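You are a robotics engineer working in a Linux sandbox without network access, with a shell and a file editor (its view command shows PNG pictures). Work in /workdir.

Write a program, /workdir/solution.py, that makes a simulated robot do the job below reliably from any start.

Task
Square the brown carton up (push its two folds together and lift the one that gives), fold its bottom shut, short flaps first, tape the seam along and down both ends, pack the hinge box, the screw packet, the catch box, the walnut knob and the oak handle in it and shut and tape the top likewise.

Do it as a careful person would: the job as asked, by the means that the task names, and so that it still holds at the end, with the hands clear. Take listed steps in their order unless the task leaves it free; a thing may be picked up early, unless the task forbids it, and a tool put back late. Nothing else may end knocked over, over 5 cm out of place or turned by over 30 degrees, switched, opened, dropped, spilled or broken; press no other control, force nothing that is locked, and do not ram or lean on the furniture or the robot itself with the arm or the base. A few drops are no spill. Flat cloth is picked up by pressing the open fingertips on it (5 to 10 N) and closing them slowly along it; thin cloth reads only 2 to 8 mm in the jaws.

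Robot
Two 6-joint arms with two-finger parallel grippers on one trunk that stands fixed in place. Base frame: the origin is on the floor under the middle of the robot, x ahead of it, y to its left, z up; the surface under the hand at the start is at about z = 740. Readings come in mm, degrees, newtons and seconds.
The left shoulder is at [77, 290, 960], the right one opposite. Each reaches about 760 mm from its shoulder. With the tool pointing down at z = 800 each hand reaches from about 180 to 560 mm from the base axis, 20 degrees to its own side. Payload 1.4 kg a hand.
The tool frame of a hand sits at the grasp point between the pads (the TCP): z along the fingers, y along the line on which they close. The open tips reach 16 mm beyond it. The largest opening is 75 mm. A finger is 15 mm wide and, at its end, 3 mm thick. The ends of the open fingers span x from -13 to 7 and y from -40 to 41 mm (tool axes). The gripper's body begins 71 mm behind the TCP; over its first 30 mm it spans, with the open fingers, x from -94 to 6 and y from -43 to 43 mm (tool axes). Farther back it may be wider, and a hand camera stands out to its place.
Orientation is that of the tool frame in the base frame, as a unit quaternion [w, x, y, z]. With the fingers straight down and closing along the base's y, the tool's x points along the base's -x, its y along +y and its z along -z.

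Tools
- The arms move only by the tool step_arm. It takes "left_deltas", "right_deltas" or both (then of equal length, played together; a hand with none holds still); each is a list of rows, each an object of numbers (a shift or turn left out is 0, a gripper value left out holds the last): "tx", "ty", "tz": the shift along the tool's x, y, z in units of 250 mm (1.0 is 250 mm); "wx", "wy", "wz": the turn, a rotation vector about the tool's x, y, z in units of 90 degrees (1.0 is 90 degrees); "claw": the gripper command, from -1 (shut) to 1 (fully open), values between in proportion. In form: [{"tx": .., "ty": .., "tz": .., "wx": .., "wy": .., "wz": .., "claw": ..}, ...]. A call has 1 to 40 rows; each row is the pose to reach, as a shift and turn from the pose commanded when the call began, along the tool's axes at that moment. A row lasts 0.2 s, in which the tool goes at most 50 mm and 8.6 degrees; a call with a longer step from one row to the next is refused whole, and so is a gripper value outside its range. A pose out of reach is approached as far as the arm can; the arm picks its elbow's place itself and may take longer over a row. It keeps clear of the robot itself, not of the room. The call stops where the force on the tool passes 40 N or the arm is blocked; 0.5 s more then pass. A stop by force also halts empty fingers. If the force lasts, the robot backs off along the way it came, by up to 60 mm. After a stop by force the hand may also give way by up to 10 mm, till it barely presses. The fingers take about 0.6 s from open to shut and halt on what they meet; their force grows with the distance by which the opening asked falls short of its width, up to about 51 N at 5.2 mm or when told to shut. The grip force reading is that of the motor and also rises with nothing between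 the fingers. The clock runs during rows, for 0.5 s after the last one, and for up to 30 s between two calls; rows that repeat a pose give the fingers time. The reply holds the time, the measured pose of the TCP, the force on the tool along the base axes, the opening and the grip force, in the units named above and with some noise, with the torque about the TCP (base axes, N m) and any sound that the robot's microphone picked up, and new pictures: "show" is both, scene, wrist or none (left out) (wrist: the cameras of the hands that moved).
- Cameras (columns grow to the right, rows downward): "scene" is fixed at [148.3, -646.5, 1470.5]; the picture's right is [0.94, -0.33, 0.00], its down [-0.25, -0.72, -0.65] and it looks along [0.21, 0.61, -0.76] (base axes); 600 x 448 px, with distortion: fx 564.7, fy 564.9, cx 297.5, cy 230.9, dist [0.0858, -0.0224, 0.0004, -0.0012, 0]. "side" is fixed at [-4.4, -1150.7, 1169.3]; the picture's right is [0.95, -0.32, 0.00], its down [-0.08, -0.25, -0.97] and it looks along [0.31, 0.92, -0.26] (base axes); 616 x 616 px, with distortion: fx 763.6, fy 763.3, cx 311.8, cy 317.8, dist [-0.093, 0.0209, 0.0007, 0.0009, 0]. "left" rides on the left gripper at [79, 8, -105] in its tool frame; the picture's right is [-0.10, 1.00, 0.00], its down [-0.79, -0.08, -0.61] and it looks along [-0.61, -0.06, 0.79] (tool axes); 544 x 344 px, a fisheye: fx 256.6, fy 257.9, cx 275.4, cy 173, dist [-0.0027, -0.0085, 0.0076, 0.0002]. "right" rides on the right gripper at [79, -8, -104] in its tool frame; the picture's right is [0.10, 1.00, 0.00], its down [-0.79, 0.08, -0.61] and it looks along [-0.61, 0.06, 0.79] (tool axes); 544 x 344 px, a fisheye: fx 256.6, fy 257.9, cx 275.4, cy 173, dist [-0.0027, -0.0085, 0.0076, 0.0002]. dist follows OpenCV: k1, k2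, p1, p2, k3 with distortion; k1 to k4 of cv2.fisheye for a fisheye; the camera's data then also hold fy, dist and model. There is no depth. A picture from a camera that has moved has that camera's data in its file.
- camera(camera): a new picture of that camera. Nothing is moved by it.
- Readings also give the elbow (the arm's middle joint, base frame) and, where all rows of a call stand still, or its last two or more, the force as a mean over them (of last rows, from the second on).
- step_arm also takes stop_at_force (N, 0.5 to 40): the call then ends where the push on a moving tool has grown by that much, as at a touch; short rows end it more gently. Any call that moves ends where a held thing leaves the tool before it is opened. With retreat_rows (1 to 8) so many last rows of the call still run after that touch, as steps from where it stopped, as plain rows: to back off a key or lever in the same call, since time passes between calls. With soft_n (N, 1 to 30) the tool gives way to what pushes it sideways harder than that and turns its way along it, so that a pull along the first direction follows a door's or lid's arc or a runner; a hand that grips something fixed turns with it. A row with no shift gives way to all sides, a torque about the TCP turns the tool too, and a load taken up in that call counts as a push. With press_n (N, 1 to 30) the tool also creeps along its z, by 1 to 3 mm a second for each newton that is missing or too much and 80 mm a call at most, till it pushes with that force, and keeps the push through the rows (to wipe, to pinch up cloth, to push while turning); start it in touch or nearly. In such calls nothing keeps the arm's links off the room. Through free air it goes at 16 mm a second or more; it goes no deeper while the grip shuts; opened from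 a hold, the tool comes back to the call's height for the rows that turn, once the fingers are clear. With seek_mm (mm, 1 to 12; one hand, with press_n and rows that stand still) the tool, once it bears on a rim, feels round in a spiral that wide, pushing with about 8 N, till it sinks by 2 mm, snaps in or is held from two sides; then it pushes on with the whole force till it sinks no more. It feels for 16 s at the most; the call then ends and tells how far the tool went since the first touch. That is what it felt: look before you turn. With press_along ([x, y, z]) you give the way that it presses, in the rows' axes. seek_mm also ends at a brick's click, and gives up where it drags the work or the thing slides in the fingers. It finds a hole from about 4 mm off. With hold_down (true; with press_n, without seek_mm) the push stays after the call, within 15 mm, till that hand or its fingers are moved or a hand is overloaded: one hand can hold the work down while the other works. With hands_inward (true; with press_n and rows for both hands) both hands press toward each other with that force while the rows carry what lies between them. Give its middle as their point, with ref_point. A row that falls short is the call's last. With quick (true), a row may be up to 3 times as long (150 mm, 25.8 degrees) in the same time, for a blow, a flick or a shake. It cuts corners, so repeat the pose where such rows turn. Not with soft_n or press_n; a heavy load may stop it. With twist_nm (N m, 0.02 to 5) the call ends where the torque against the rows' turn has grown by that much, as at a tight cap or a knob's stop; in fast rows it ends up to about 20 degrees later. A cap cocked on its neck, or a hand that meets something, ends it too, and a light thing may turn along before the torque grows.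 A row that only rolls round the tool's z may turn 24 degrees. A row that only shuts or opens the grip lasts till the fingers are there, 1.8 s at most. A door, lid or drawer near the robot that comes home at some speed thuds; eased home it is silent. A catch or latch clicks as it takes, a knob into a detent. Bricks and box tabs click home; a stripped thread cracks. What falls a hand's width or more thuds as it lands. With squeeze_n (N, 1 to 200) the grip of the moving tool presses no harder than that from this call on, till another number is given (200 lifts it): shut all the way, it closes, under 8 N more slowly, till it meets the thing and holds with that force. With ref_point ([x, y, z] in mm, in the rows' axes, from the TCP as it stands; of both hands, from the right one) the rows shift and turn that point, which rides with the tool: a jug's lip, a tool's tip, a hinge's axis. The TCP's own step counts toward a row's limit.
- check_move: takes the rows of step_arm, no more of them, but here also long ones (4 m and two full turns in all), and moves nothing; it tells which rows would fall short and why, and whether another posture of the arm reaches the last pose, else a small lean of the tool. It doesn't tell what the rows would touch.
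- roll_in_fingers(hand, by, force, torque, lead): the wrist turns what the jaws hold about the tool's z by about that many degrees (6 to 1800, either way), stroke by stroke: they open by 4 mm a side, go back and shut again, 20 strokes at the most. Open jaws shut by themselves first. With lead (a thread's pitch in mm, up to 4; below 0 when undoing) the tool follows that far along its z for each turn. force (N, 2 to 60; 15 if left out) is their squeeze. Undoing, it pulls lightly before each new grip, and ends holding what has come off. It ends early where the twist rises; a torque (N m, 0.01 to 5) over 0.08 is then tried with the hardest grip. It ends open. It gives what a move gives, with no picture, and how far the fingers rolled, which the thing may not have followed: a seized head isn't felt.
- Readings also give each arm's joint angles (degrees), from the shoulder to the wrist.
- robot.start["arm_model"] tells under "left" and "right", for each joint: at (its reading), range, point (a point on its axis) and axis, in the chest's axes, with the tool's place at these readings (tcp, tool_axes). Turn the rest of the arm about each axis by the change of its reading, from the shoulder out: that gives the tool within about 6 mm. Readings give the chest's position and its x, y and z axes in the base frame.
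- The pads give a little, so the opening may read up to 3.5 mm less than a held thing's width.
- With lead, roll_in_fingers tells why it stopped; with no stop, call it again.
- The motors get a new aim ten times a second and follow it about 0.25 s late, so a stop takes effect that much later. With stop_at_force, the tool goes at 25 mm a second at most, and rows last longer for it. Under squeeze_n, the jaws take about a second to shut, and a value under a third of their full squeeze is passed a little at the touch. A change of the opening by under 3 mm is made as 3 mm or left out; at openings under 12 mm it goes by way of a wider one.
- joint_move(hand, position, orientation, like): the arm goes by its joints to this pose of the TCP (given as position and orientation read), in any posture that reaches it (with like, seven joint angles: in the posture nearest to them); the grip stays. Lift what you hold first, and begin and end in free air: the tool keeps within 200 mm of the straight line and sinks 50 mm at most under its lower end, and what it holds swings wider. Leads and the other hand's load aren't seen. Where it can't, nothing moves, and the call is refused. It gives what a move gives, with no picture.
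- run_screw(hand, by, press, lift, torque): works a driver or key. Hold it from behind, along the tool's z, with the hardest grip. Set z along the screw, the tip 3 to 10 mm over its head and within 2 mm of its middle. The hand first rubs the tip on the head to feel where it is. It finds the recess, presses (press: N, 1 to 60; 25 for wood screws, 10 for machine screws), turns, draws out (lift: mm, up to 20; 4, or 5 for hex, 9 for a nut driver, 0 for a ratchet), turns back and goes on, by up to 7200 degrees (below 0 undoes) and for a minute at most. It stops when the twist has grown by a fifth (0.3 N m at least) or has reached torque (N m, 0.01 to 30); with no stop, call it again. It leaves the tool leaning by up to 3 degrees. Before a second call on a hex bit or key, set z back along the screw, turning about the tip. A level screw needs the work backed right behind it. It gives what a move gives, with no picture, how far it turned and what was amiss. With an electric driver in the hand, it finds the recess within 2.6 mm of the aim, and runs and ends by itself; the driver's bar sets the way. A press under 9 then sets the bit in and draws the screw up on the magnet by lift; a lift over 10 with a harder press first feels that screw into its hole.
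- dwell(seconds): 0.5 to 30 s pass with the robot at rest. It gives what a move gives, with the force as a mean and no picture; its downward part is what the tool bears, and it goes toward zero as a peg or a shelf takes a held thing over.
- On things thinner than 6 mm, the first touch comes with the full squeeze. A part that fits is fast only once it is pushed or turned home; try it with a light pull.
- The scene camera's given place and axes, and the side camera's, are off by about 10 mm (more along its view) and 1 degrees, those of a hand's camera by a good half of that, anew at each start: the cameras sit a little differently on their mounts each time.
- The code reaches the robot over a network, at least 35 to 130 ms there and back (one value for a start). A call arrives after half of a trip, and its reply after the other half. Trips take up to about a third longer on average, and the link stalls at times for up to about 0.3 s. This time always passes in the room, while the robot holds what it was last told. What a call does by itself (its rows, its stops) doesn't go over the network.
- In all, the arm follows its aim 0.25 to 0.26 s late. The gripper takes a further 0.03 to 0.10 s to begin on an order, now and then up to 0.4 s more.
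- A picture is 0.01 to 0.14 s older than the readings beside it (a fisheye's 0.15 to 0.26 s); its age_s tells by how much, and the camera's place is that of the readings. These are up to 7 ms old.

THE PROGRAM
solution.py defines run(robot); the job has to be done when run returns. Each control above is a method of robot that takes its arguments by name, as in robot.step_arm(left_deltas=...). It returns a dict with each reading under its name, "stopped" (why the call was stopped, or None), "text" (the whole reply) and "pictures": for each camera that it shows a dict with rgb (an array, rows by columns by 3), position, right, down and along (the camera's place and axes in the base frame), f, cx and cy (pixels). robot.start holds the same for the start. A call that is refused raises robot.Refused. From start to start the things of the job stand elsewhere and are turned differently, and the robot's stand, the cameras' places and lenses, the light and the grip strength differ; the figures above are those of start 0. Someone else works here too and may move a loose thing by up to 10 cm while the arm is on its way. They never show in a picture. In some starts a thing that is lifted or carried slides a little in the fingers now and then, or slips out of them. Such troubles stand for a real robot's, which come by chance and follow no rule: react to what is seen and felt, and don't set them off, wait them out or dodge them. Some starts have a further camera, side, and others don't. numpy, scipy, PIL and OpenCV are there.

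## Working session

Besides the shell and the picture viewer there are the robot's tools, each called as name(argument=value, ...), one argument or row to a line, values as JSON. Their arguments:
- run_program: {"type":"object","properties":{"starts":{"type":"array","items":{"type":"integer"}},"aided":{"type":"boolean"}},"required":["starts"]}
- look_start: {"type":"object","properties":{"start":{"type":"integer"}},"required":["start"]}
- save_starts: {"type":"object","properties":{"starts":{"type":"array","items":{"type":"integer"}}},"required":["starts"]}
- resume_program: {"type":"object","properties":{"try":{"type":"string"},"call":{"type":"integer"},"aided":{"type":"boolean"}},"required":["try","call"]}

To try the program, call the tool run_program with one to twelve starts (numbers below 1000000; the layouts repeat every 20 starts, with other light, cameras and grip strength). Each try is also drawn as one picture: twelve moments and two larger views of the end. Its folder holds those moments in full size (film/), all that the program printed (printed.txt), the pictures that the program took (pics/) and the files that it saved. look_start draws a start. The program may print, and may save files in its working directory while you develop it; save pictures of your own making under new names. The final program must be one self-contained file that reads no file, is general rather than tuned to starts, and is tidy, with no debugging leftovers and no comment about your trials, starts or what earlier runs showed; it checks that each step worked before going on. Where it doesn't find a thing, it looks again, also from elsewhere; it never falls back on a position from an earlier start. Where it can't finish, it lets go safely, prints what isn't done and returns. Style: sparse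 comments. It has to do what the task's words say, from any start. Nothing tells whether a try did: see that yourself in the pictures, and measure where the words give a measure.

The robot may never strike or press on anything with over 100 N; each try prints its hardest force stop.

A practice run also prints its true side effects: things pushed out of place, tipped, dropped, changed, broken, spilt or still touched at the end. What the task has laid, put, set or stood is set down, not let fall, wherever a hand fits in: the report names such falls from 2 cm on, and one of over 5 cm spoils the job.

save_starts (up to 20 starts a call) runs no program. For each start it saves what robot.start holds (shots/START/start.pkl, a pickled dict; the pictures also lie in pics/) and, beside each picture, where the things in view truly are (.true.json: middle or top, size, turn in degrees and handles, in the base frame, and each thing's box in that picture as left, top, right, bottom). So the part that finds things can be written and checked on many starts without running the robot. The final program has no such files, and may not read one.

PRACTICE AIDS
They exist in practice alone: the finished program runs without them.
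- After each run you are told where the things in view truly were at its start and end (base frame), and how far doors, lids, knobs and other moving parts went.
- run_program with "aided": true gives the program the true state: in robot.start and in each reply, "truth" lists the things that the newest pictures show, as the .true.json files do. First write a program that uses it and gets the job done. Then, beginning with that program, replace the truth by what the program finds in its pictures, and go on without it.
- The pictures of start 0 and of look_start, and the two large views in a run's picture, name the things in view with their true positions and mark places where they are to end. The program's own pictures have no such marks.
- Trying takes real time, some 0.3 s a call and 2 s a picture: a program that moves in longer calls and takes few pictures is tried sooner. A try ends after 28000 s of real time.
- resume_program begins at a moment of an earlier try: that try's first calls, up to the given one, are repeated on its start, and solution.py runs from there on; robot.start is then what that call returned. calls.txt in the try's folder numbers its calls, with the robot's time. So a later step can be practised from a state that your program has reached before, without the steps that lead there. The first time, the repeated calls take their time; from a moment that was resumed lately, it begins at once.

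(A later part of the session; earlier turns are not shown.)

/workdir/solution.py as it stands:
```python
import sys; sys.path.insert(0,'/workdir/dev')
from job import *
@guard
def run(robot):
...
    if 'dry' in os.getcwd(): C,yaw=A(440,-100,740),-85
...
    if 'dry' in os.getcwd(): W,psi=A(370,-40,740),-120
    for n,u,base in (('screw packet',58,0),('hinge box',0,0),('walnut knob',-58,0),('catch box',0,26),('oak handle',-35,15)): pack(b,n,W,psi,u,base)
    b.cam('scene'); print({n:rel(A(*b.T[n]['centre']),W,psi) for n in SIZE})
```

View /workdir/v/m.png

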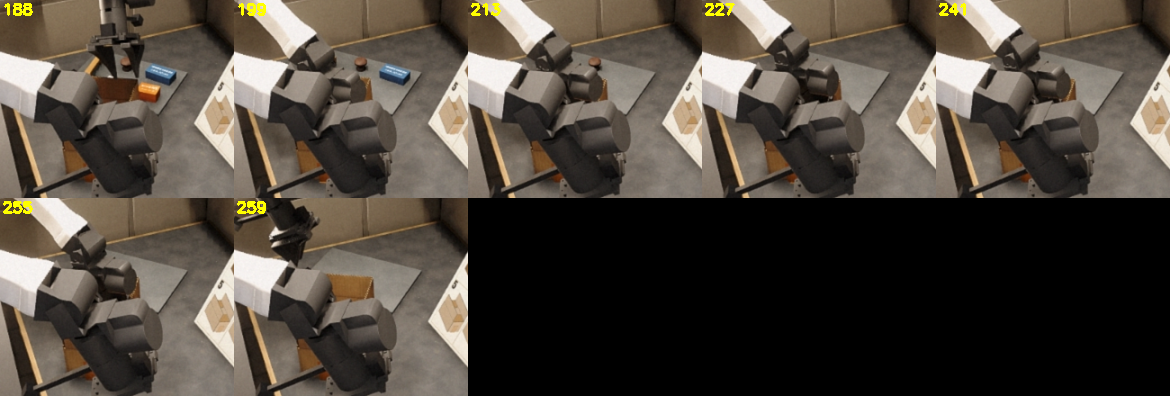

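```bash
cd /workdir; ls; ls dev; ls runs | tail -8; wc -l dev/*.py solution.py
```

```text
dev
pics
runs
shots
solution.py
start0
v
__pycache__
crop.py
dry.py
fitk.py
job.py
kin.py
lib.py
mont.py
vis.py
052_start1
053_start1
054_start1
055_start1
056_start1
057_start1
058_start1
059_start1
   14 dev/crop.py
   38 dev/dry.py
   23 dev/fitk.py
  130 dev/job.py
   41 dev/kin.py
  185 dev/lib.py
   23 dev/mont.py
   35 dev/vis.py
   11 solution.py
  500 total
```

```bash
cd /workdir; cat dev/kin.py; cat dev/lib.py
```

```text
import numpy as np, pickle
from scipy.spatial.transform import Rotation as Rot
def rodr(a, t):
    K=np.array([[0,-a[2],a[1]],[a[2],0,-a[0]],[-a[1],a[0],0]])
    return np.eye(3)+np.sin(t)*K+(1-np.cos(t))*K@K
class Kin:
    def __init__(s, start, hand):
        m=start['arm_model'][hand]
        s.idx=[i for i,r in enumerate(m['range']) if r[1]>r[0]]
        s.at=np.array(m['at'])[s.idx]; s.rng=np.array(m['range'])[s.idx]
        s.rng[2,0]=22; c=np.array(start['chest position'])
        s.pt=np.array(m['point'])[s.idx]+c
        s.ax=np.array(m['axis'])[s.idx]; s.ax/=np.linalg.norm(s.ax,axis=1)[:,None]
        s.tcp=np.array(m['tcp'])+c; s.R=Rot.from_matrix(np.array(m['tool_axes']).T).as_matrix()
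    def fk(s,q,full=False):
        R=np.eye(3); t=np.zeros(3); P=[];A=[]
        for i in range(6):
            P.append(R@s.pt[i]+t); A.append(R@s.ax[i])
            r=rodr(s.ax[i],np.radians(q[i]-s.at[i]))
            t=t+R@(s.pt[i]-r@s.pt[i]); R=R@r
        p=R@s.tcp+t; Rt=R@s.R
        return (p,Rt,np.array(P),np.array(A)) if full else (p,Rt)
    def ik(s,p,R,q0=None):
        sg=1 if s.pt[0,1]<0 else -1
        W=np.asarray(p)-166.3*R[:,2]-44*R[:,0]-[60,-300*sg,960]
        az=np.arctan2(W[1],W[0]); c,n=np.cos(az),np.sin(az)
        M=np.array([[c,n,0],[-n,c,0],[0,0,1]])@R@np.array([[0,0,-1],[0,1,0],[1,0,0]])
        pitch=np.arctan2(-M[2,0],M[0,0]); yaw=np.arcsin(np.clip(M[1,0],-1,1)); roll=np.arctan2(-M[1,2],M[1,1])
        r=np.hypot(W[0],W[1])-20-74*np.cos(pitch); z=W[2]+74*np.sin(pitch); d=np.hypot(r,z)
        a,b=264,252.2; e=max(0,d-(a+b-1)); d=min(d,a+b-1)
        q2=np.arctan2(r,z)-np.arccos(np.clip((a*a+d*d-b*b)/(2*a*d),-1,1))
        q3=np.pi-np.arccos(np.clip((a*a+b*b-d*d)/(2*a*b),-1,1))+np.arctan2(60,245)
        q=np.degrees([sg*az,q2,q3,pitch-q2-q3+np.pi/2,np.pi/2-sg*yaw,sg*roll])
        q[3]=(q[3]+180)%360-180
        return q,e
def frame(z,x):
    z=np.array(z,float); z/=np.linalg.norm(z); x=np.array(x,float); x-=z*(x@z); x/=np.linalg.norm(x)
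    return np.column_stack([x,np.cross(z,x),z])
def load(i=0):
    s=pickle.load(open(f'/workdir/shots/{i}/start.pkl','rb'))
    return {h:Kin(s,h) for h in ('left','right')}
import numpy as np, pickle, json, os, cv2, sys
from scipy.spatial.transform import Rotation as Rot, Slerp
from kin import *
np.set_printoptions(precision=1,suppress=True,linewidth=200)
A=lambda *a: np.array(a,float)
X,Y,Z=np.eye(3)
def q2R(q): return Rot.from_quat([q[1],q[2],q[3],q[0]]).as_matrix()
def R2q(R): x,y,z,w=Rot.from_matrix(R).as_quat(); return [float(w),float(x),float(y),float(z)]
def rot(ax,deg): ax=np.array(ax,float); return Rot.from_rotvec(ax/np.linalg.norm(ax)*np.radians(deg)).as_matrix()
DOWN=frame([0,0,-1],[-1,0,0])
def down(yaw): return rot(Z,yaw)@DOWN
HANDS=('left','right')
class Abort(Exception): pass
class Bot:
    def __init__(s,robot,resume=None):
        s.robot=robot; s.r=dict(robot.start); s.n=0; s.T={}
        s.kin=load(0); s.mem={}
        if resume:
            st=pickle.load(open(f'/workdir/runs/{resume[0]}/state/{resume[1]}.pkl','rb'))
            s.cmd=st['cmd']; s.n=st['n']; s.T=st['T']; s.mem=st['mem']; s.r=st['r']
        else:
            s.cmd={h:s.pose(h) for h in HANDS}
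        s.upd(robot.start,False)
    def upd(s,r,count=True):
        for k,v in r.items():
            if k!='pictures': s.r[k]=v
        if 'truth' in r:
            s.fresh={t['name'].replace('brown carton ','') for t in r['truth']}
            for t in r['truth']: s.T[t['name'].replace('brown carton ','')]=t
        if count: s.n+=1
        return r
    def save(s,label=''):
        os.makedirs('state',exist_ok=True)
        pickle.dump(dict(cmd=s.cmd,n=s.n,T=s.T,mem=s.mem,r=s.r),open(f'state/{s.n}.pkl','wb'))
        if label: print('## call',s.n,label)
    def pose(s,h): return np.array(s.r[h+'_position'],float),q2R(s.r[h+'_orientation'])
    def force(s,h): return np.array(s.r[h+'_wrist_force'])
    def q(s,h): return np.array(s.r[h+'_joint angles'])[[0,1,3,4,5,6]]
    def rep(s,h):
        p,R=s.pose(h); cp,cR=s.cmd[h]
        return f"{h[0]} p{p} e{p-cp} er{np.degrees(Rot.from_matrix(R@cR.T).as_rotvec())} F{s.force(h)} o{s.r[h+'_opening']} g{s.r[h+'_finger_force']} q{s.q(h).round().astype(int)}"
    def jm(s,h,p,R,like=None,v=True):
        kw={} if like is None else dict(like=like)
        r=s.upd(s.robot.joint_move(hand=h,position=[float(x) for x in p],orientation=R2q(R),**kw))
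        s.cmd[h]=(np.array(p,float),R)
        if v: print(s.n,'jm',s.rep(h),r['stopped'] or '')
        s.save(); return r
    def go(s,left=None,right=None,step=30,rstep=7,hold=1,v=True,ok=False,**kw):
        """left/right: (p,R[,claw]) or lists of them, of equal length"""
        W={h:(w if isinstance(w,list) else [w]) for h,w in zip(HANDS,(left,right)) if w is not None}
        n=max(len(w) for w in W.values())
        seq={h:[] for h in W}; cur={h:s.cmd[h] for h in W}
        for i in range(n):
            tg={}
            for h,w in W.items():
                t=w[min(i,len(w)-1)]
                tg[h]=(cur[h][0] if t[0] is None else np.array(t[0],float),cur[h][1] if t[1] is None else t[1],t[2] if len(t)>2 else None)
            k=int(np.ceil(max(1,*[max(np.linalg.norm(tg[h][0]-cur[h][0])/step,np.degrees(Rot.from_matrix(tg[h][1]@cur[h][1].T).magnitude())/rstep) for h in W])-1e-6))
            for h in W:
                rv=Rot.from_matrix(tg[h][1]@cur[h][1].T).as_rotvec()
                for j in range(1,k+1):
                    seq[h].append((cur[h][0]+(tg[h][0]-cur[h][0])*j/k,Rot.from_rotvec(rv*j/k).as_matrix()@cur[h][1],tg[h][2]))
                cur[h]=tg[h][:2]
        for h in W: seq[h]+=[seq[h][-1]]*hold
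        N=len(next(iter(seq.values())))
        for h in W:
            m,qs=feas(s,h,seq[h],s.q(h))
            if m<3.5:
                print('INFEASIBLE',h,m,[ (i,q) for i,q in enumerate(qs) if margin(s.kin[h],q)<4.5][:1],qs[-1],seq[h][-1][0]); raise Abort()
        for a in range(0,N,40):
            args={}
            for h in W:
                p0,R0=s.cmd[h]; rows=[]
                for p,R,c in seq[h][a:a+40]:
                    t=R0.T@(p-p0)/250; w=Rot.from_matrix(R0.T@R).as_rotvec()/(np.pi/2)
                    row=dict(zip(('tx','ty','tz','wx','wy','wz'),map(float,np.r_[t,w])))
                    if c is not None: row['claw']=float(np.clip(c/37.5-1,-1,1))
                    rows.append(row)
                args[h+'_deltas']=rows
            r=s.upd(s.robot.step_arm(**args,**kw))
            extra=[l for l in r['text'].split('\n') if not l.startswith(('stops so far','clock','left_','right_','chest','left joints allow','right joints allow'))]
            for h in W: s.cmd[h]=seq[h][min(a+40,N)-1][:2]
            if v or extra:
                print(s.n,'go',' | '.join(s.rep(h) for h in W),' ; '.join(extra))
            bad=r['stopped'] or any('short' in l for l in extra)
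            if bad or 'press_n' in kw or 'soft_n' in kw:
                for h in W: s.cmd[h]=s.pose(h)
            s.save()
            if bad and not kw.get('stop_at_force') and not ok: raise Abort()
            if bad: break
        return r
    def grip(s,h,w,n=3,**kw): return s.go(**{h:(None,None,w)},hold=n,**kw)
    def cam(s,c,name=None):
        r=s.upd(s.robot.camera(camera=c)); s.save()
        return r['pictures'][c]
    def dwell(s,t):
        r=s.upd(s.robot.dwell(seconds=t)); s.save(); return r
    def carton(s):
        c=s.T.get('brown carton',{})
        o=f"   C {c.get('centre')} yaw{c.get('yaw')} tilt{c.get('tilt')}{'' if 'brown carton' in s.fresh else '(old)'} "
        for k,t in sorted(s.T.items(),key=lambda kv:kv[0].split()[::-1]):
            if 'now' in t: o+=''.join(w[0] for w in k.split())+f"={t['now']:.0f}{'' if k in s.fresh else '?'} "
        return o
def lean(az,tilt,roll=0):
    """tool z leans by tilt from straight down toward azimuth az; at roll 0 tool x points back (camera underneath)"""
    return rot(Z,az)@rot(Y,-tilt)@DOWN@rot(Z,roll)
def tcp(tip,R): return np.array(tip,float)-16*R[:,2]
KP=A(320,380,330,13.5,13.5,11)
def loaded(b,h,tip,R,F,claw=None):
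    """command that puts the tip at `tip` while it pushes with F"""
    k=b.kin[h]; q,e=k.ik(tcp(tip,R),R,b.q(h))
    if e>2: print('IK!',h,round(e,1),q)
    p,RR,P,Ax=k.fk(q,True)
    tau=np.cross(Ax,(np.array(tip)-P)/1000)@np.array(F,float)
    p2,R2=k.fk(q+np.degrees(tau/KP))
    return (p2+tcp(tip,R)-p,R2@RR.T@R,claw)
def tipof(b,h):
    p,R=b.pose(h); return p+16*R[:,2]
def margin(k,q): return float(min((q-k.rng[:,0]).min(),(k.rng[:,1]-q).min()))
def feas(b,h,poses,q0=None):
    k=b.kin[h] if hasattr(b,'kin') else b[h]; q=q0 if q0 is not None else k.at; m=99; out=[]
    for w in poses:
        q,e=k.ik(w[0],w[1],q); out.append(q.round().astype(int))
        m=min(m,margin(k,q) if e<1 else -e)
    return round(m,1),out

def guard(f):
    def run(robot):
        try: f(robot)
        except Abort: print('ABORT')
    return run

RG=lean(0,38,0); PG=A(-62,-17.5,-4)
def gunM(e,az=180):
    t=rot(Z,az)@X; e=np.radians(e)
    x=-np.cos(e)*t-np.sin(e)*Z; y=-np.sin(e)*t+np.cos(e)*Z
    return np.column_stack([x,y,np.cross(x,y)])
def gunpose(b,c,e,az=180,F=(0,0,0),h='right'):
    """command that puts the roller centre at c, pushing with F, gun weight compensated"""
    M=gunM(e,az); p=np.array(c)+M@(PG-A(138,-50,0)); R=M@RG
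    k=b.kin[h]; q,er=k.ik(p,R,b.q(h))
    if er>2: print('IK!',h,round(er,1),q)
    p1,R1,P,Ax=k.fk(q,True); cg=np.array(c)+M@(A(20,0,0)-A(138,-50,0))
    tau=np.cross(Ax,(np.array(c)-P)/1000)@np.array(F,float)+np.cross(Ax,(cg-P)/1000)@A(0,0,4.5)
    p2,R2=k.fk(q+np.degrees(tau/KP))
    return (p2+p-p1,R2@R1.T@R)
def roller(b,h='right'):
    p,R=b.pose(h); M=R@RG.T; return p-M@(PG-A(138,-50,0))
def stiffness(b,h,tip):
    p,RR,P,Ax=b.kin[h].fk(b.q(h),True)
    J=np.cross(Ax,(np.array(tip)-P)/1000).T
    return np.linalg.inv(J@np.diag(1/KP)@J.T)/1000
class Push:
    """tip target with a feed-forward force that is corrected from the readings"""
    def __init__(s,b,h,tip,R,F=(0,0,0),claw=None,press=None,cap=14):
        s.b,s.h,s.tip,s.R,s.F,s.claw,s.press,s.cap=b,h,np.array(tip,float),R,np.array(F,float),claw,press,cap
    def cmd(s): return loaded(s.b,s.h,s.tip,s.R,s.F,s.claw)
    def learn(s,gain=0.8):
        e=s.tip-tipof(s.b,s.h); K=stiffness(s.b,s.h,s.tip); s.e=e.copy()
        if s.press is not None:
            n=s.press; s.tip-=n*(e@n); e=e-n*(e@n)
            d=K@e; d-=n*(d@n)
        else: d=K@e
        s.F=s.F+gain*d
        if s.press is None: s.F*=min(1,s.cap/np.linalg.norm(s.F))
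        else:
            t=s.F-n*(s.F@n); s.F-=t*(1-min(1,s.cap/(np.linalg.norm(t)+1e-9)))
def both(b,*ps,**kw):
    b.go(**{p.h:p.cmd() for p in ps},step=kw.pop('step',10),rstep=4,v=0,hold=0,**kw)
    for p in ps: p.learn()
def jpath(b,h,goal,n=8,q0=None):
    k=b.kin[h]; qa,_=k.ik(*b.cmd[h],b.q(h)); qb,e=k.ik(goal[0],goal[1],qa if q0 is None else q0)
    if e>1: print('IK! jpath',e,qb)
    ws=[k.fk(qa+(qb-qa)*i/n) for i in range(1,n)]
    return ws+[goal]
def check(b,**W):
    args={}
    for h,ws in W.items():
        p0,R0=b.cmd[h]; rows=[]
        for w in ws:
            t=R0.T@(w[0]-p0)/250; v=Rot.from_matrix(R0.T@w[1]).as_rotvec()/(np.pi/2)
            rows.append(dict(zip(('tx','ty','tz','wx','wy','wz'),map(float,np.r_[t,v]))))
        args[h+'_deltas']=rows
    r=b.robot.check_move(**args); b.n+=1
    return r['text'] if isinstance(r,dict) else r
```

```bash
cd /workdir; cat dev/job.py; cat solution.py; cat dev/dry.py
```

```text
from lib import *
def st(b,s,cam="side",n=44):
    b.cam(cam); print(s,'L',b.force('left'),'R',b.force("right"),b.carton()[:n])
def axes(psi): a=rot(Z,psi)@X; return a,np.cross(Z,a)
def swing(b,**goals):
    b.go(**{h:jpath(b,h,g) for h,g in goals.items()},v=0,step=40,rstep=8)
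def square(b):
    c=b.T['brown carton']; C=A(*c['centre'][:2],740); yaw=c['yaw']; u,v=axes(yaw)
    P=lambda a,bb,z: C+a*u+bb*v+z*Z
    RL=lean(yaw,42,-90); RR=lambda l: lean(yaw+180,l,90)
    swing(b,left=(tcp(P(-114,0,70),RL),RL,0),right=(tcp(P(243,0,70),RR(42)),RR(42),0))
    b.go(left=(tcp(P(-114,0,-10),RL),RL,0),step=5,stop_at_force=6,v=0)
    b.go(right=(tcp(P(243,0,-10),RR(42)),RR(42),0),step=5,stop_at_force=6,v=0)
    zl=tipof(b,'left')[2]-740; zr=tipof(b,'right')[2]-740; print('touch',zl,zr)
    def at(th,F,up=0,W=0,s=130,Fz=0):
        t=np.radians(th); d=A(189+130*np.cos(t),130*np.sin(t)); d/=np.linalg.norm(d); f=F*(d[0]*u+d[1]*Z)+Fz*Z
        R=RR(np.interp(th,[0,90,140],[42,42,20])); y=R[:,1]*np.sign(R[2,1])
        return (loaded(b,'left',P(-95,0,zl),RL,f*A(1,1,0)-(3+F/5)*Z),
                loaded(b,'right',P(92+s*np.cos(t),0,zr+up+s*np.sin(t))+y*W/2,R,-f,W))
    def run(seq,**kw):
        w=[at(*s) for s in seq]; b.go(left=[x[0] for x in w],right=[x[1] for x in w],step=6,rstep=2,v=0,**kw)
    for h in (3,5,1,7):
        b.go(left=(tcp(P(-108,0,zl+1),RL),RL),right=(tcp(P(236,0,zr+h),RR(42)),RR(42)),step=6,v=0)
        run([(0,0,h),(0,6,h)]); st(b,'pre')
        for F,dz in ((12,1),(18,3),(24,6),(28,9)):
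            run([(0,F,h+dz)]); st(b,(h,F)); print(tipof(b,'left')-P(-95,0,0),tipof(b,'right')-P(222,0,0))
            if b.T['right wall']['now']>5: break
        if b.T['right wall']['now']>5: break
    else: raise Abort()
    run([(7,22),(10,20),(15,17),(22,14),(30,12)]); st(b,30)
    run([(40,10),(50,8),(60,7),(70,6),(80,5),(86,5)]); st(b,86)
    run([(86,4,0,W,130,1) for W in (12,24,36)]+[(88,4,0,36,120,2),(92,4,0,36,108,5),(100,3,0,36,106,9)]); st(b,'cradle')
    b.go(left=[(tcp(P(-130,0,20),RL),RL),(tcp(P(-210,-30,130),RL),RL)],v=0)
    b.go(right=[at(t,0,0,36,108,10)[1] for t in (110,120,130,140)],step=6,v=0); b.dwell(4); st(b,140)
    b.go(right=[at(t,0,0,36,108,3)[1] for t in (130,120,110,100,90)]+[(tcp(P(130,0,190),RR(42)),RR(42))],step=8,v=0)
    st(b,'free'); b.save('squared')
def stand(b,W,psi):
    c=b.T['brown carton']; C=A(*c['centre'][:2],740); yaw=c['yaw']; u,v=axes(yaw); a,l=axes(psi)
    R=lambda k,y: rot(Z,y)@rot(Y,-k)@rot(X,-35)@DOWN@rot(Z,90)
    g=C-105*v+132*Z-20*u; R0=R(55,yaw+90)
    swing(b,right=(A(300,-380,980),lean(0,20),75),left=(g-R0[:,2]*60+A(0,50,50),R0,60))
    b.go(left=[(g-R0[:,2]*50,R0,60),(g,R0,60)],v=0); b.grip('left',0,squeeze_n=25,v=0); st(b,'pinch')
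    e=W+66*l-20*a; mid=(yaw+90+psi+90)/2
    b.go(left=[(g+25*v+90*Z,R(35,yaw+90)),((C+65*v+e)/2+265*Z,R(5,mid)),(e+240*Z,R(0,psi+90))],step=15,rstep=4,v=0); st(b,'hang')
    b.go(left=(e+207*Z,R(0,psi+90)),step=8,v=0); st(b,'down'); print(b.rep('left'))
    b.grip('left',50,v=0); p,Rl=b.cmd['left']
    b.go(left=(p-70*Rl[:,2],lean(psi,35)),v=0); st(b,'standing'); b.save('standing')
def truebox(b):
    T=b.T; P=[A(*T[k]['centre']) for k in ('brown carton','back wall','left wall','right wall')]
    C=np.mean(P,0); C[2]=740; d=P[3]-P[2]; psi=np.degrees(np.arctan2(d[1],d[0]))
    psi=(psi+130)%180-130
    print('box',C,round(psi,1),[k for k in ('brown carton','back wall','left wall','right wall') if k not in b.fresh]); return C,psi
def shorts(b,C,psi,rim=902):
    a,l=axes(psi); C=A(C[0],C[1],rim-4)
    def pl(h,s,z,W=75,F=0,Fz=0,lat=0):
        n=a if h=='left' else -a; ap,tilt=(25,10) if h=='left' else (0,17)
        R=rot(np.cross(n,Z),ap)@lean(psi+90,tilt); yi=R[:,1]*np.sign(R[:,1]@n)
        return loaded(b,h,C-92.5*n+(lat-16)*l+s*n+z*Z-yi*W/2,R,F*n-Fz*Z,W)
    def two(*ws,**kw): b.go(**{h:[pl(h,*w) for w in ws] for h in HANDS},v=0,**kw)
    swing(b,left=pl('left',-50,100,20),right=pl('right',-45,52,20,lat=-110)); two((-35,52,20)); st(b,'ready')
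    two((0,48,30,2),(20,42,50,5,2),(35,30,65,3,5),step=10); st(b,'half')
    two((42,8,75,0,6),(40,-15,75,-2,5),(38,-36,75,-4,4),step=10); st(b,'in')
    two(*[(W-6,-36,W) for W in (45,32,17)],hold=2); b.dwell(6); st(b,'pliers')
    two((42,-34),hold=3); two((38,26,70),(-30,40,20),step=12); st(b,'shorts'); b.save('shorts')
    b.go(right=pl('right',-45,45,20,lat=-130),v=0)
def rel(p,C,psi): a,l=axes(psi); d=p-C; return A(d@a,d@l,d[2])
def longs(b,C,psi,rim=902):
    a,l=axes(psi); C=A(C[0],C[1],rim)
    def pose(h,lat,z,Fh=0,Fv=0):
        s=1 if h=='left' else -1
        R=lean(psi-50,58) if h=='left' else lean(psi+90,58)
        return loaded(b,h,C+s*l*lat+z*Z,R,-s*l*Fh-Fv*Z,0 if h=='left' else 75)
    def two(*ws,**kw): b.go(**{h:[pose(h,*w) for w in ws] for h in HANDS},v=0,**kw)
    R=lean(psi-10,45); b.go(left=(tcp(C-150*a+100*l+70*Z,R),R,0),v=0)
    swing(b,left=pose('left',115,60),right=pose('right',150,60)); two((90,52))
    for ws in ([(68,52,1,0)],[(58,51,5,1),(50,48,6,2)],[(40,44,6,4),(33,39,5,6)],[(27,28,4,8),(24,18,2,10)],[(23,6,0,12)]):
        two(*ws,step=8); b.cam('side'); print(ws[-1],*[rel(tipof(b,h),C,psi) for h in HANDS],b.carton()[:75])
    b.dwell(6); b.save('both')
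    two((45,55),(100,75),step=15); st(b,'free'); b.save('creased')
def edgeon(az,tilt,n):
    R=lean(az,tilt); x=np.cross(n,R[:,2]); return frame(R[:,2],x*np.sign(x@R[:,0]))
J1={'left':A(60,300,960),'right':A(60,-300,960)}
wrap=lambda d:(d+180)%360-180
def azim(v): return np.degrees(np.arctan2(v[1],v[0]))
def toward(h,P,az,lim):
    ar=azim(P-J1[h]); return ar+np.clip(wrap(az-ar),-lim,lim)
def ends(b,ws,sw=False,**kw):
    """ws: (P,psi,gap,squeeze,down) with P the middle between both tips"""
    W={h:[] for h in HANDS}
    for P,psi,gap,f,fz in ws:
        for h,az in (('left',psi),('right',psi+180)):
            n=axes(az)[0]; tip=P-gap*n
            W[h].append(loaded(b,h,tip,lean(toward(h,tip,az,70),60) if h=='right' else lean(-72,60),f*n-fz*Z,0))
    if sw: swing(b,**{h:w[0] for h,w in W.items()})
    else: b.go(**W,v=0,**kw)
def quarter(b,C,psi,E,pe,F=6):
    P=lambda C,psi,z: A(C[0],C[1],740+z)
    G=C-38*axes(psi)[1]; H=E-16*axes(pe)[1]
    ends(b,[(P(G,psi,123),psi,135,0,0)],True); ends(b,[(P(G,psi,98),psi,115,0,0)]); ends(b,[(P(G,psi,98),psi,96,0,0),(P(G,psi,98),psi,96,F,0)],step=6); st(b,'squeezed')
    ends(b,[(P(C,psi,152),psi,96,F,-.3)],step=6); st(b,'lifted')
    ends(b,[(P(C+(H-C)*f,psi,152),psi+(pe-psi)*f,96,F,-.3) for f in (.25,.5,.75,1)],step=10); st(b,'yawed')
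    ends(b,[(P(H,pe,103),pe,96,F,0)],step=6); st(b,'down')
    ends(b,[(P(H,pe,103),pe,96,0,0),(P(H,pe,120),pe,135,0,0)],step=8); st(b,'free'); b.save('quarter')
def upend(b,h,C,yaw,W,psi,height):
    m=1 if h=='left' else -1; u,v=axes(yaw); a,l=axes(psi)
    R=lambda k,y: rot(Z,y)@rot(Y,-k)@rot(X,-35*m)@DOWN@rot(Z,90*m)
    g=C-100*v+132*Z-20*m*u; R0=R(55,yaw+90)
    swing(b,**{h:(g-R0[:,2]*55+20*Z,R0,60)})
    b.go(**{h:[(g-R0[:,2]*45,R0,60),(g,R0,60)]},v=0); b.grip(h,0,squeeze_n=25,v=0); st(b,'pinch')
    e=W+66*l-20*m*a; mid=(yaw+90+psi+90)/2
    b.go(**{h:[(g+25*v+50*Z,R(35,yaw+90)),((C+35*v+e)/2+(height+50)*Z,R(12,mid)),(e+(height+30)*Z,R(12,psi+90))]},step=15,rstep=4,v=0); st(b,'hang')
    b.go(**{h:(e+height*Z,R(12,psi+90))},step=8,v=0); st(b,'down')
    b.grip(h,50,v=0); p,Rl=b.cmd[h]
    b.go(**{h:(p-70*Rl[:,2],Rl)},v=0); st(b,'standing'); b.save('standing')
SIZE={'hinge box':(80,42,26),'screw packet':(56,40,30),'catch box':(60,32,22),'walnut knob':(38,38,34),'oak handle':(90,18,25)}
def pack(b,name,W,psi,u,base=0):
    t=b.T[name]; c=A(*t['centre']); L,Wd,H=SIZE[name]; a,l=axes(psi); ar=azim(c-J1['left'])
    az=ar if L==Wd else ar+(t['yaw']-ar+90)%180-90
    for k in range(12,60,4):
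        R=lean(az,k); g=c+(H/2-6)*Z
        if feas(b,'left',[(g,R),(g+40*Z-40*R[:,2],R)])[0]>8: break
    print(name,'az',az,'lean',k)
    swing(b,left=(g+25*Z-50*R[:,2],R,Wd+26)); b.cam('left'); b.go(left=(g,R,Wd+26),step=12,v=0); b.grip('left',0,squeeze_n=15,v=0)
    b.go(left=(g+40*Z-40*R[:,2],R),v=0); print(b.rep('left'))
    Rp=lambda k,s: rot(l,-s)@lean(psi+90,k)
    at=lambda u,lat,z,k,s=0: (A(W[0],W[1],z)+u*a+lat*l,Rp(k,s))
    z=748+base+H-6; s=np.clip(u/5,-13,13)
    b.go(left=jpath(b,'left',at(-120,-110,965,25),4)+[at(0,-15,960,25),at(u*.3,-15,880,16,s/2),at(u,-20,z+30,12,s)],v=0); st(b,'in')
    b.go(left=at(u,-20,z+2,12,s),step=8,v=0); st(b,'low'); b.cam('scene')
    b.grip('left',Wd+10,v=0); b.go(left=[at(u,-20,z+40,12,s),at(u*.3,-15,880,16,s/2),at(0,-15,950,25),at(-60,-110,965,25)],v=0); st(b,'out'); b.save(name)
import sys; sys.path.insert(0,'/workdir/dev')
from job import *
@guard
def run(robot):
    b=Bot(robot,('055_start1',129)); quarter(b,A(405.8,-95.8,740),-41,A(440,-100,740),-85); C,yaw=truebox(b)
    if 'dry' in os.getcwd(): C,yaw=A(440,-100,740),-85
    b.go(left=(A(350,150,970),lean(-40,30)),right=(A(380,-400,950),lean(30,35)),v=0)
    upend(b,'left',C,yaw,A(370,-40,740),-120,152); swing(b,right=(A(300,-450,980),lean(-20,20),75)); b.cam('scene'); W,psi=truebox(b); psi=(psi+180)%180-180
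    if 'dry' in os.getcwd(): W,psi=A(370,-40,740),-120
    for n,u,base in (('screw packet',58,0),('hinge box',0,0),('walnut knob',-58,0),('catch box',0,26),('oak handle',-35,15)): pack(b,n,W,psi,u,base)
    b.cam('scene'); print({n:rel(A(*b.T[n]['centre']),W,psi) for n in SIZE})
import sys,os,pickle; sys.path[:0]=['/workdir/dev','/workdir']
import lib; from lib import *
os.makedirs('/tmp/dry',exist_ok=True); os.chdir('/tmp/dry')
class Fake:
    def __init__(s,i=1):
        import json
        s.start=pickle.load(open(f'/workdir/shots/{i}/start.pkl','rb'))
        import glob
        s.start['truth']=[t for f in glob.glob(f'/workdir/shots/{i}/pics/*.true.json') for t in json.load(open(f))['things']]
        s.b=None
        for t in s.start['truth']:
            if t['name'].endswith('right wall'): t['now']=9
    def rep(s): return dict(stopped=None,text='',pictures={c:None for c in('left','right','side','scene')},clock=0)
    def put(s,r,h,p,R,q=None):
        q,e=s.b.kin[h].ik(p,R,s.b.q(h) if q is None else q)
        r[h+'_position']=list(p); r[h+'_orientation']=R2q(R); r[h+'_joint angles']=list(np.insert(q,2,0))
    def step_arm(s,left_deltas=None,right_deltas=None,**kw):
        r=s.rep()
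        for h,rows in zip(HANDS,(left_deltas,right_deltas)):
            if not rows: continue
            p0,R0=s.b.cmd[h]; q=s.b.q(h)
            for w in rows:
                p=p0+R0@A(w['tx'],w['ty'],w['tz'])*250; R=R0@Rot.from_rotvec(A(w['wx'],w['wy'],w['wz'])*np.pi/2).as_matrix()
                q,e=s.b.kin[h].ik(p,R,q)
            s.put(r,h,p,R,q)
        return r
    def joint_move(s,hand,position,orientation,like=None):
        r=s.rep(); s.put(r,hand,np.array(position),q2R(orientation),None if like is None else np.array(like)[[0,1,3,4,5,6]]); return r
    def camera(s,camera): return s.rep()
    def check_move(s,**k): return s.rep()
    def dwell(s,seconds): return s.rep()
f=Fake(int(sys.argv[1]) if len(sys.argv)>1 else 1)
old=Bot.__init__
def init(s,robot,resume=None):
    if resume: robot.start.pop('truth',None)
    s.fresh=set(); old(s,robot,resume); f.b=s
Bot.__init__=init; Bot.carton=lambda s:''; Bot.rep=lambda s,h:f"{h[0]} {s.pose(h)[0].round()} q{s.q(h).round().astype(int)}"
import solution; solution.run(f)
```

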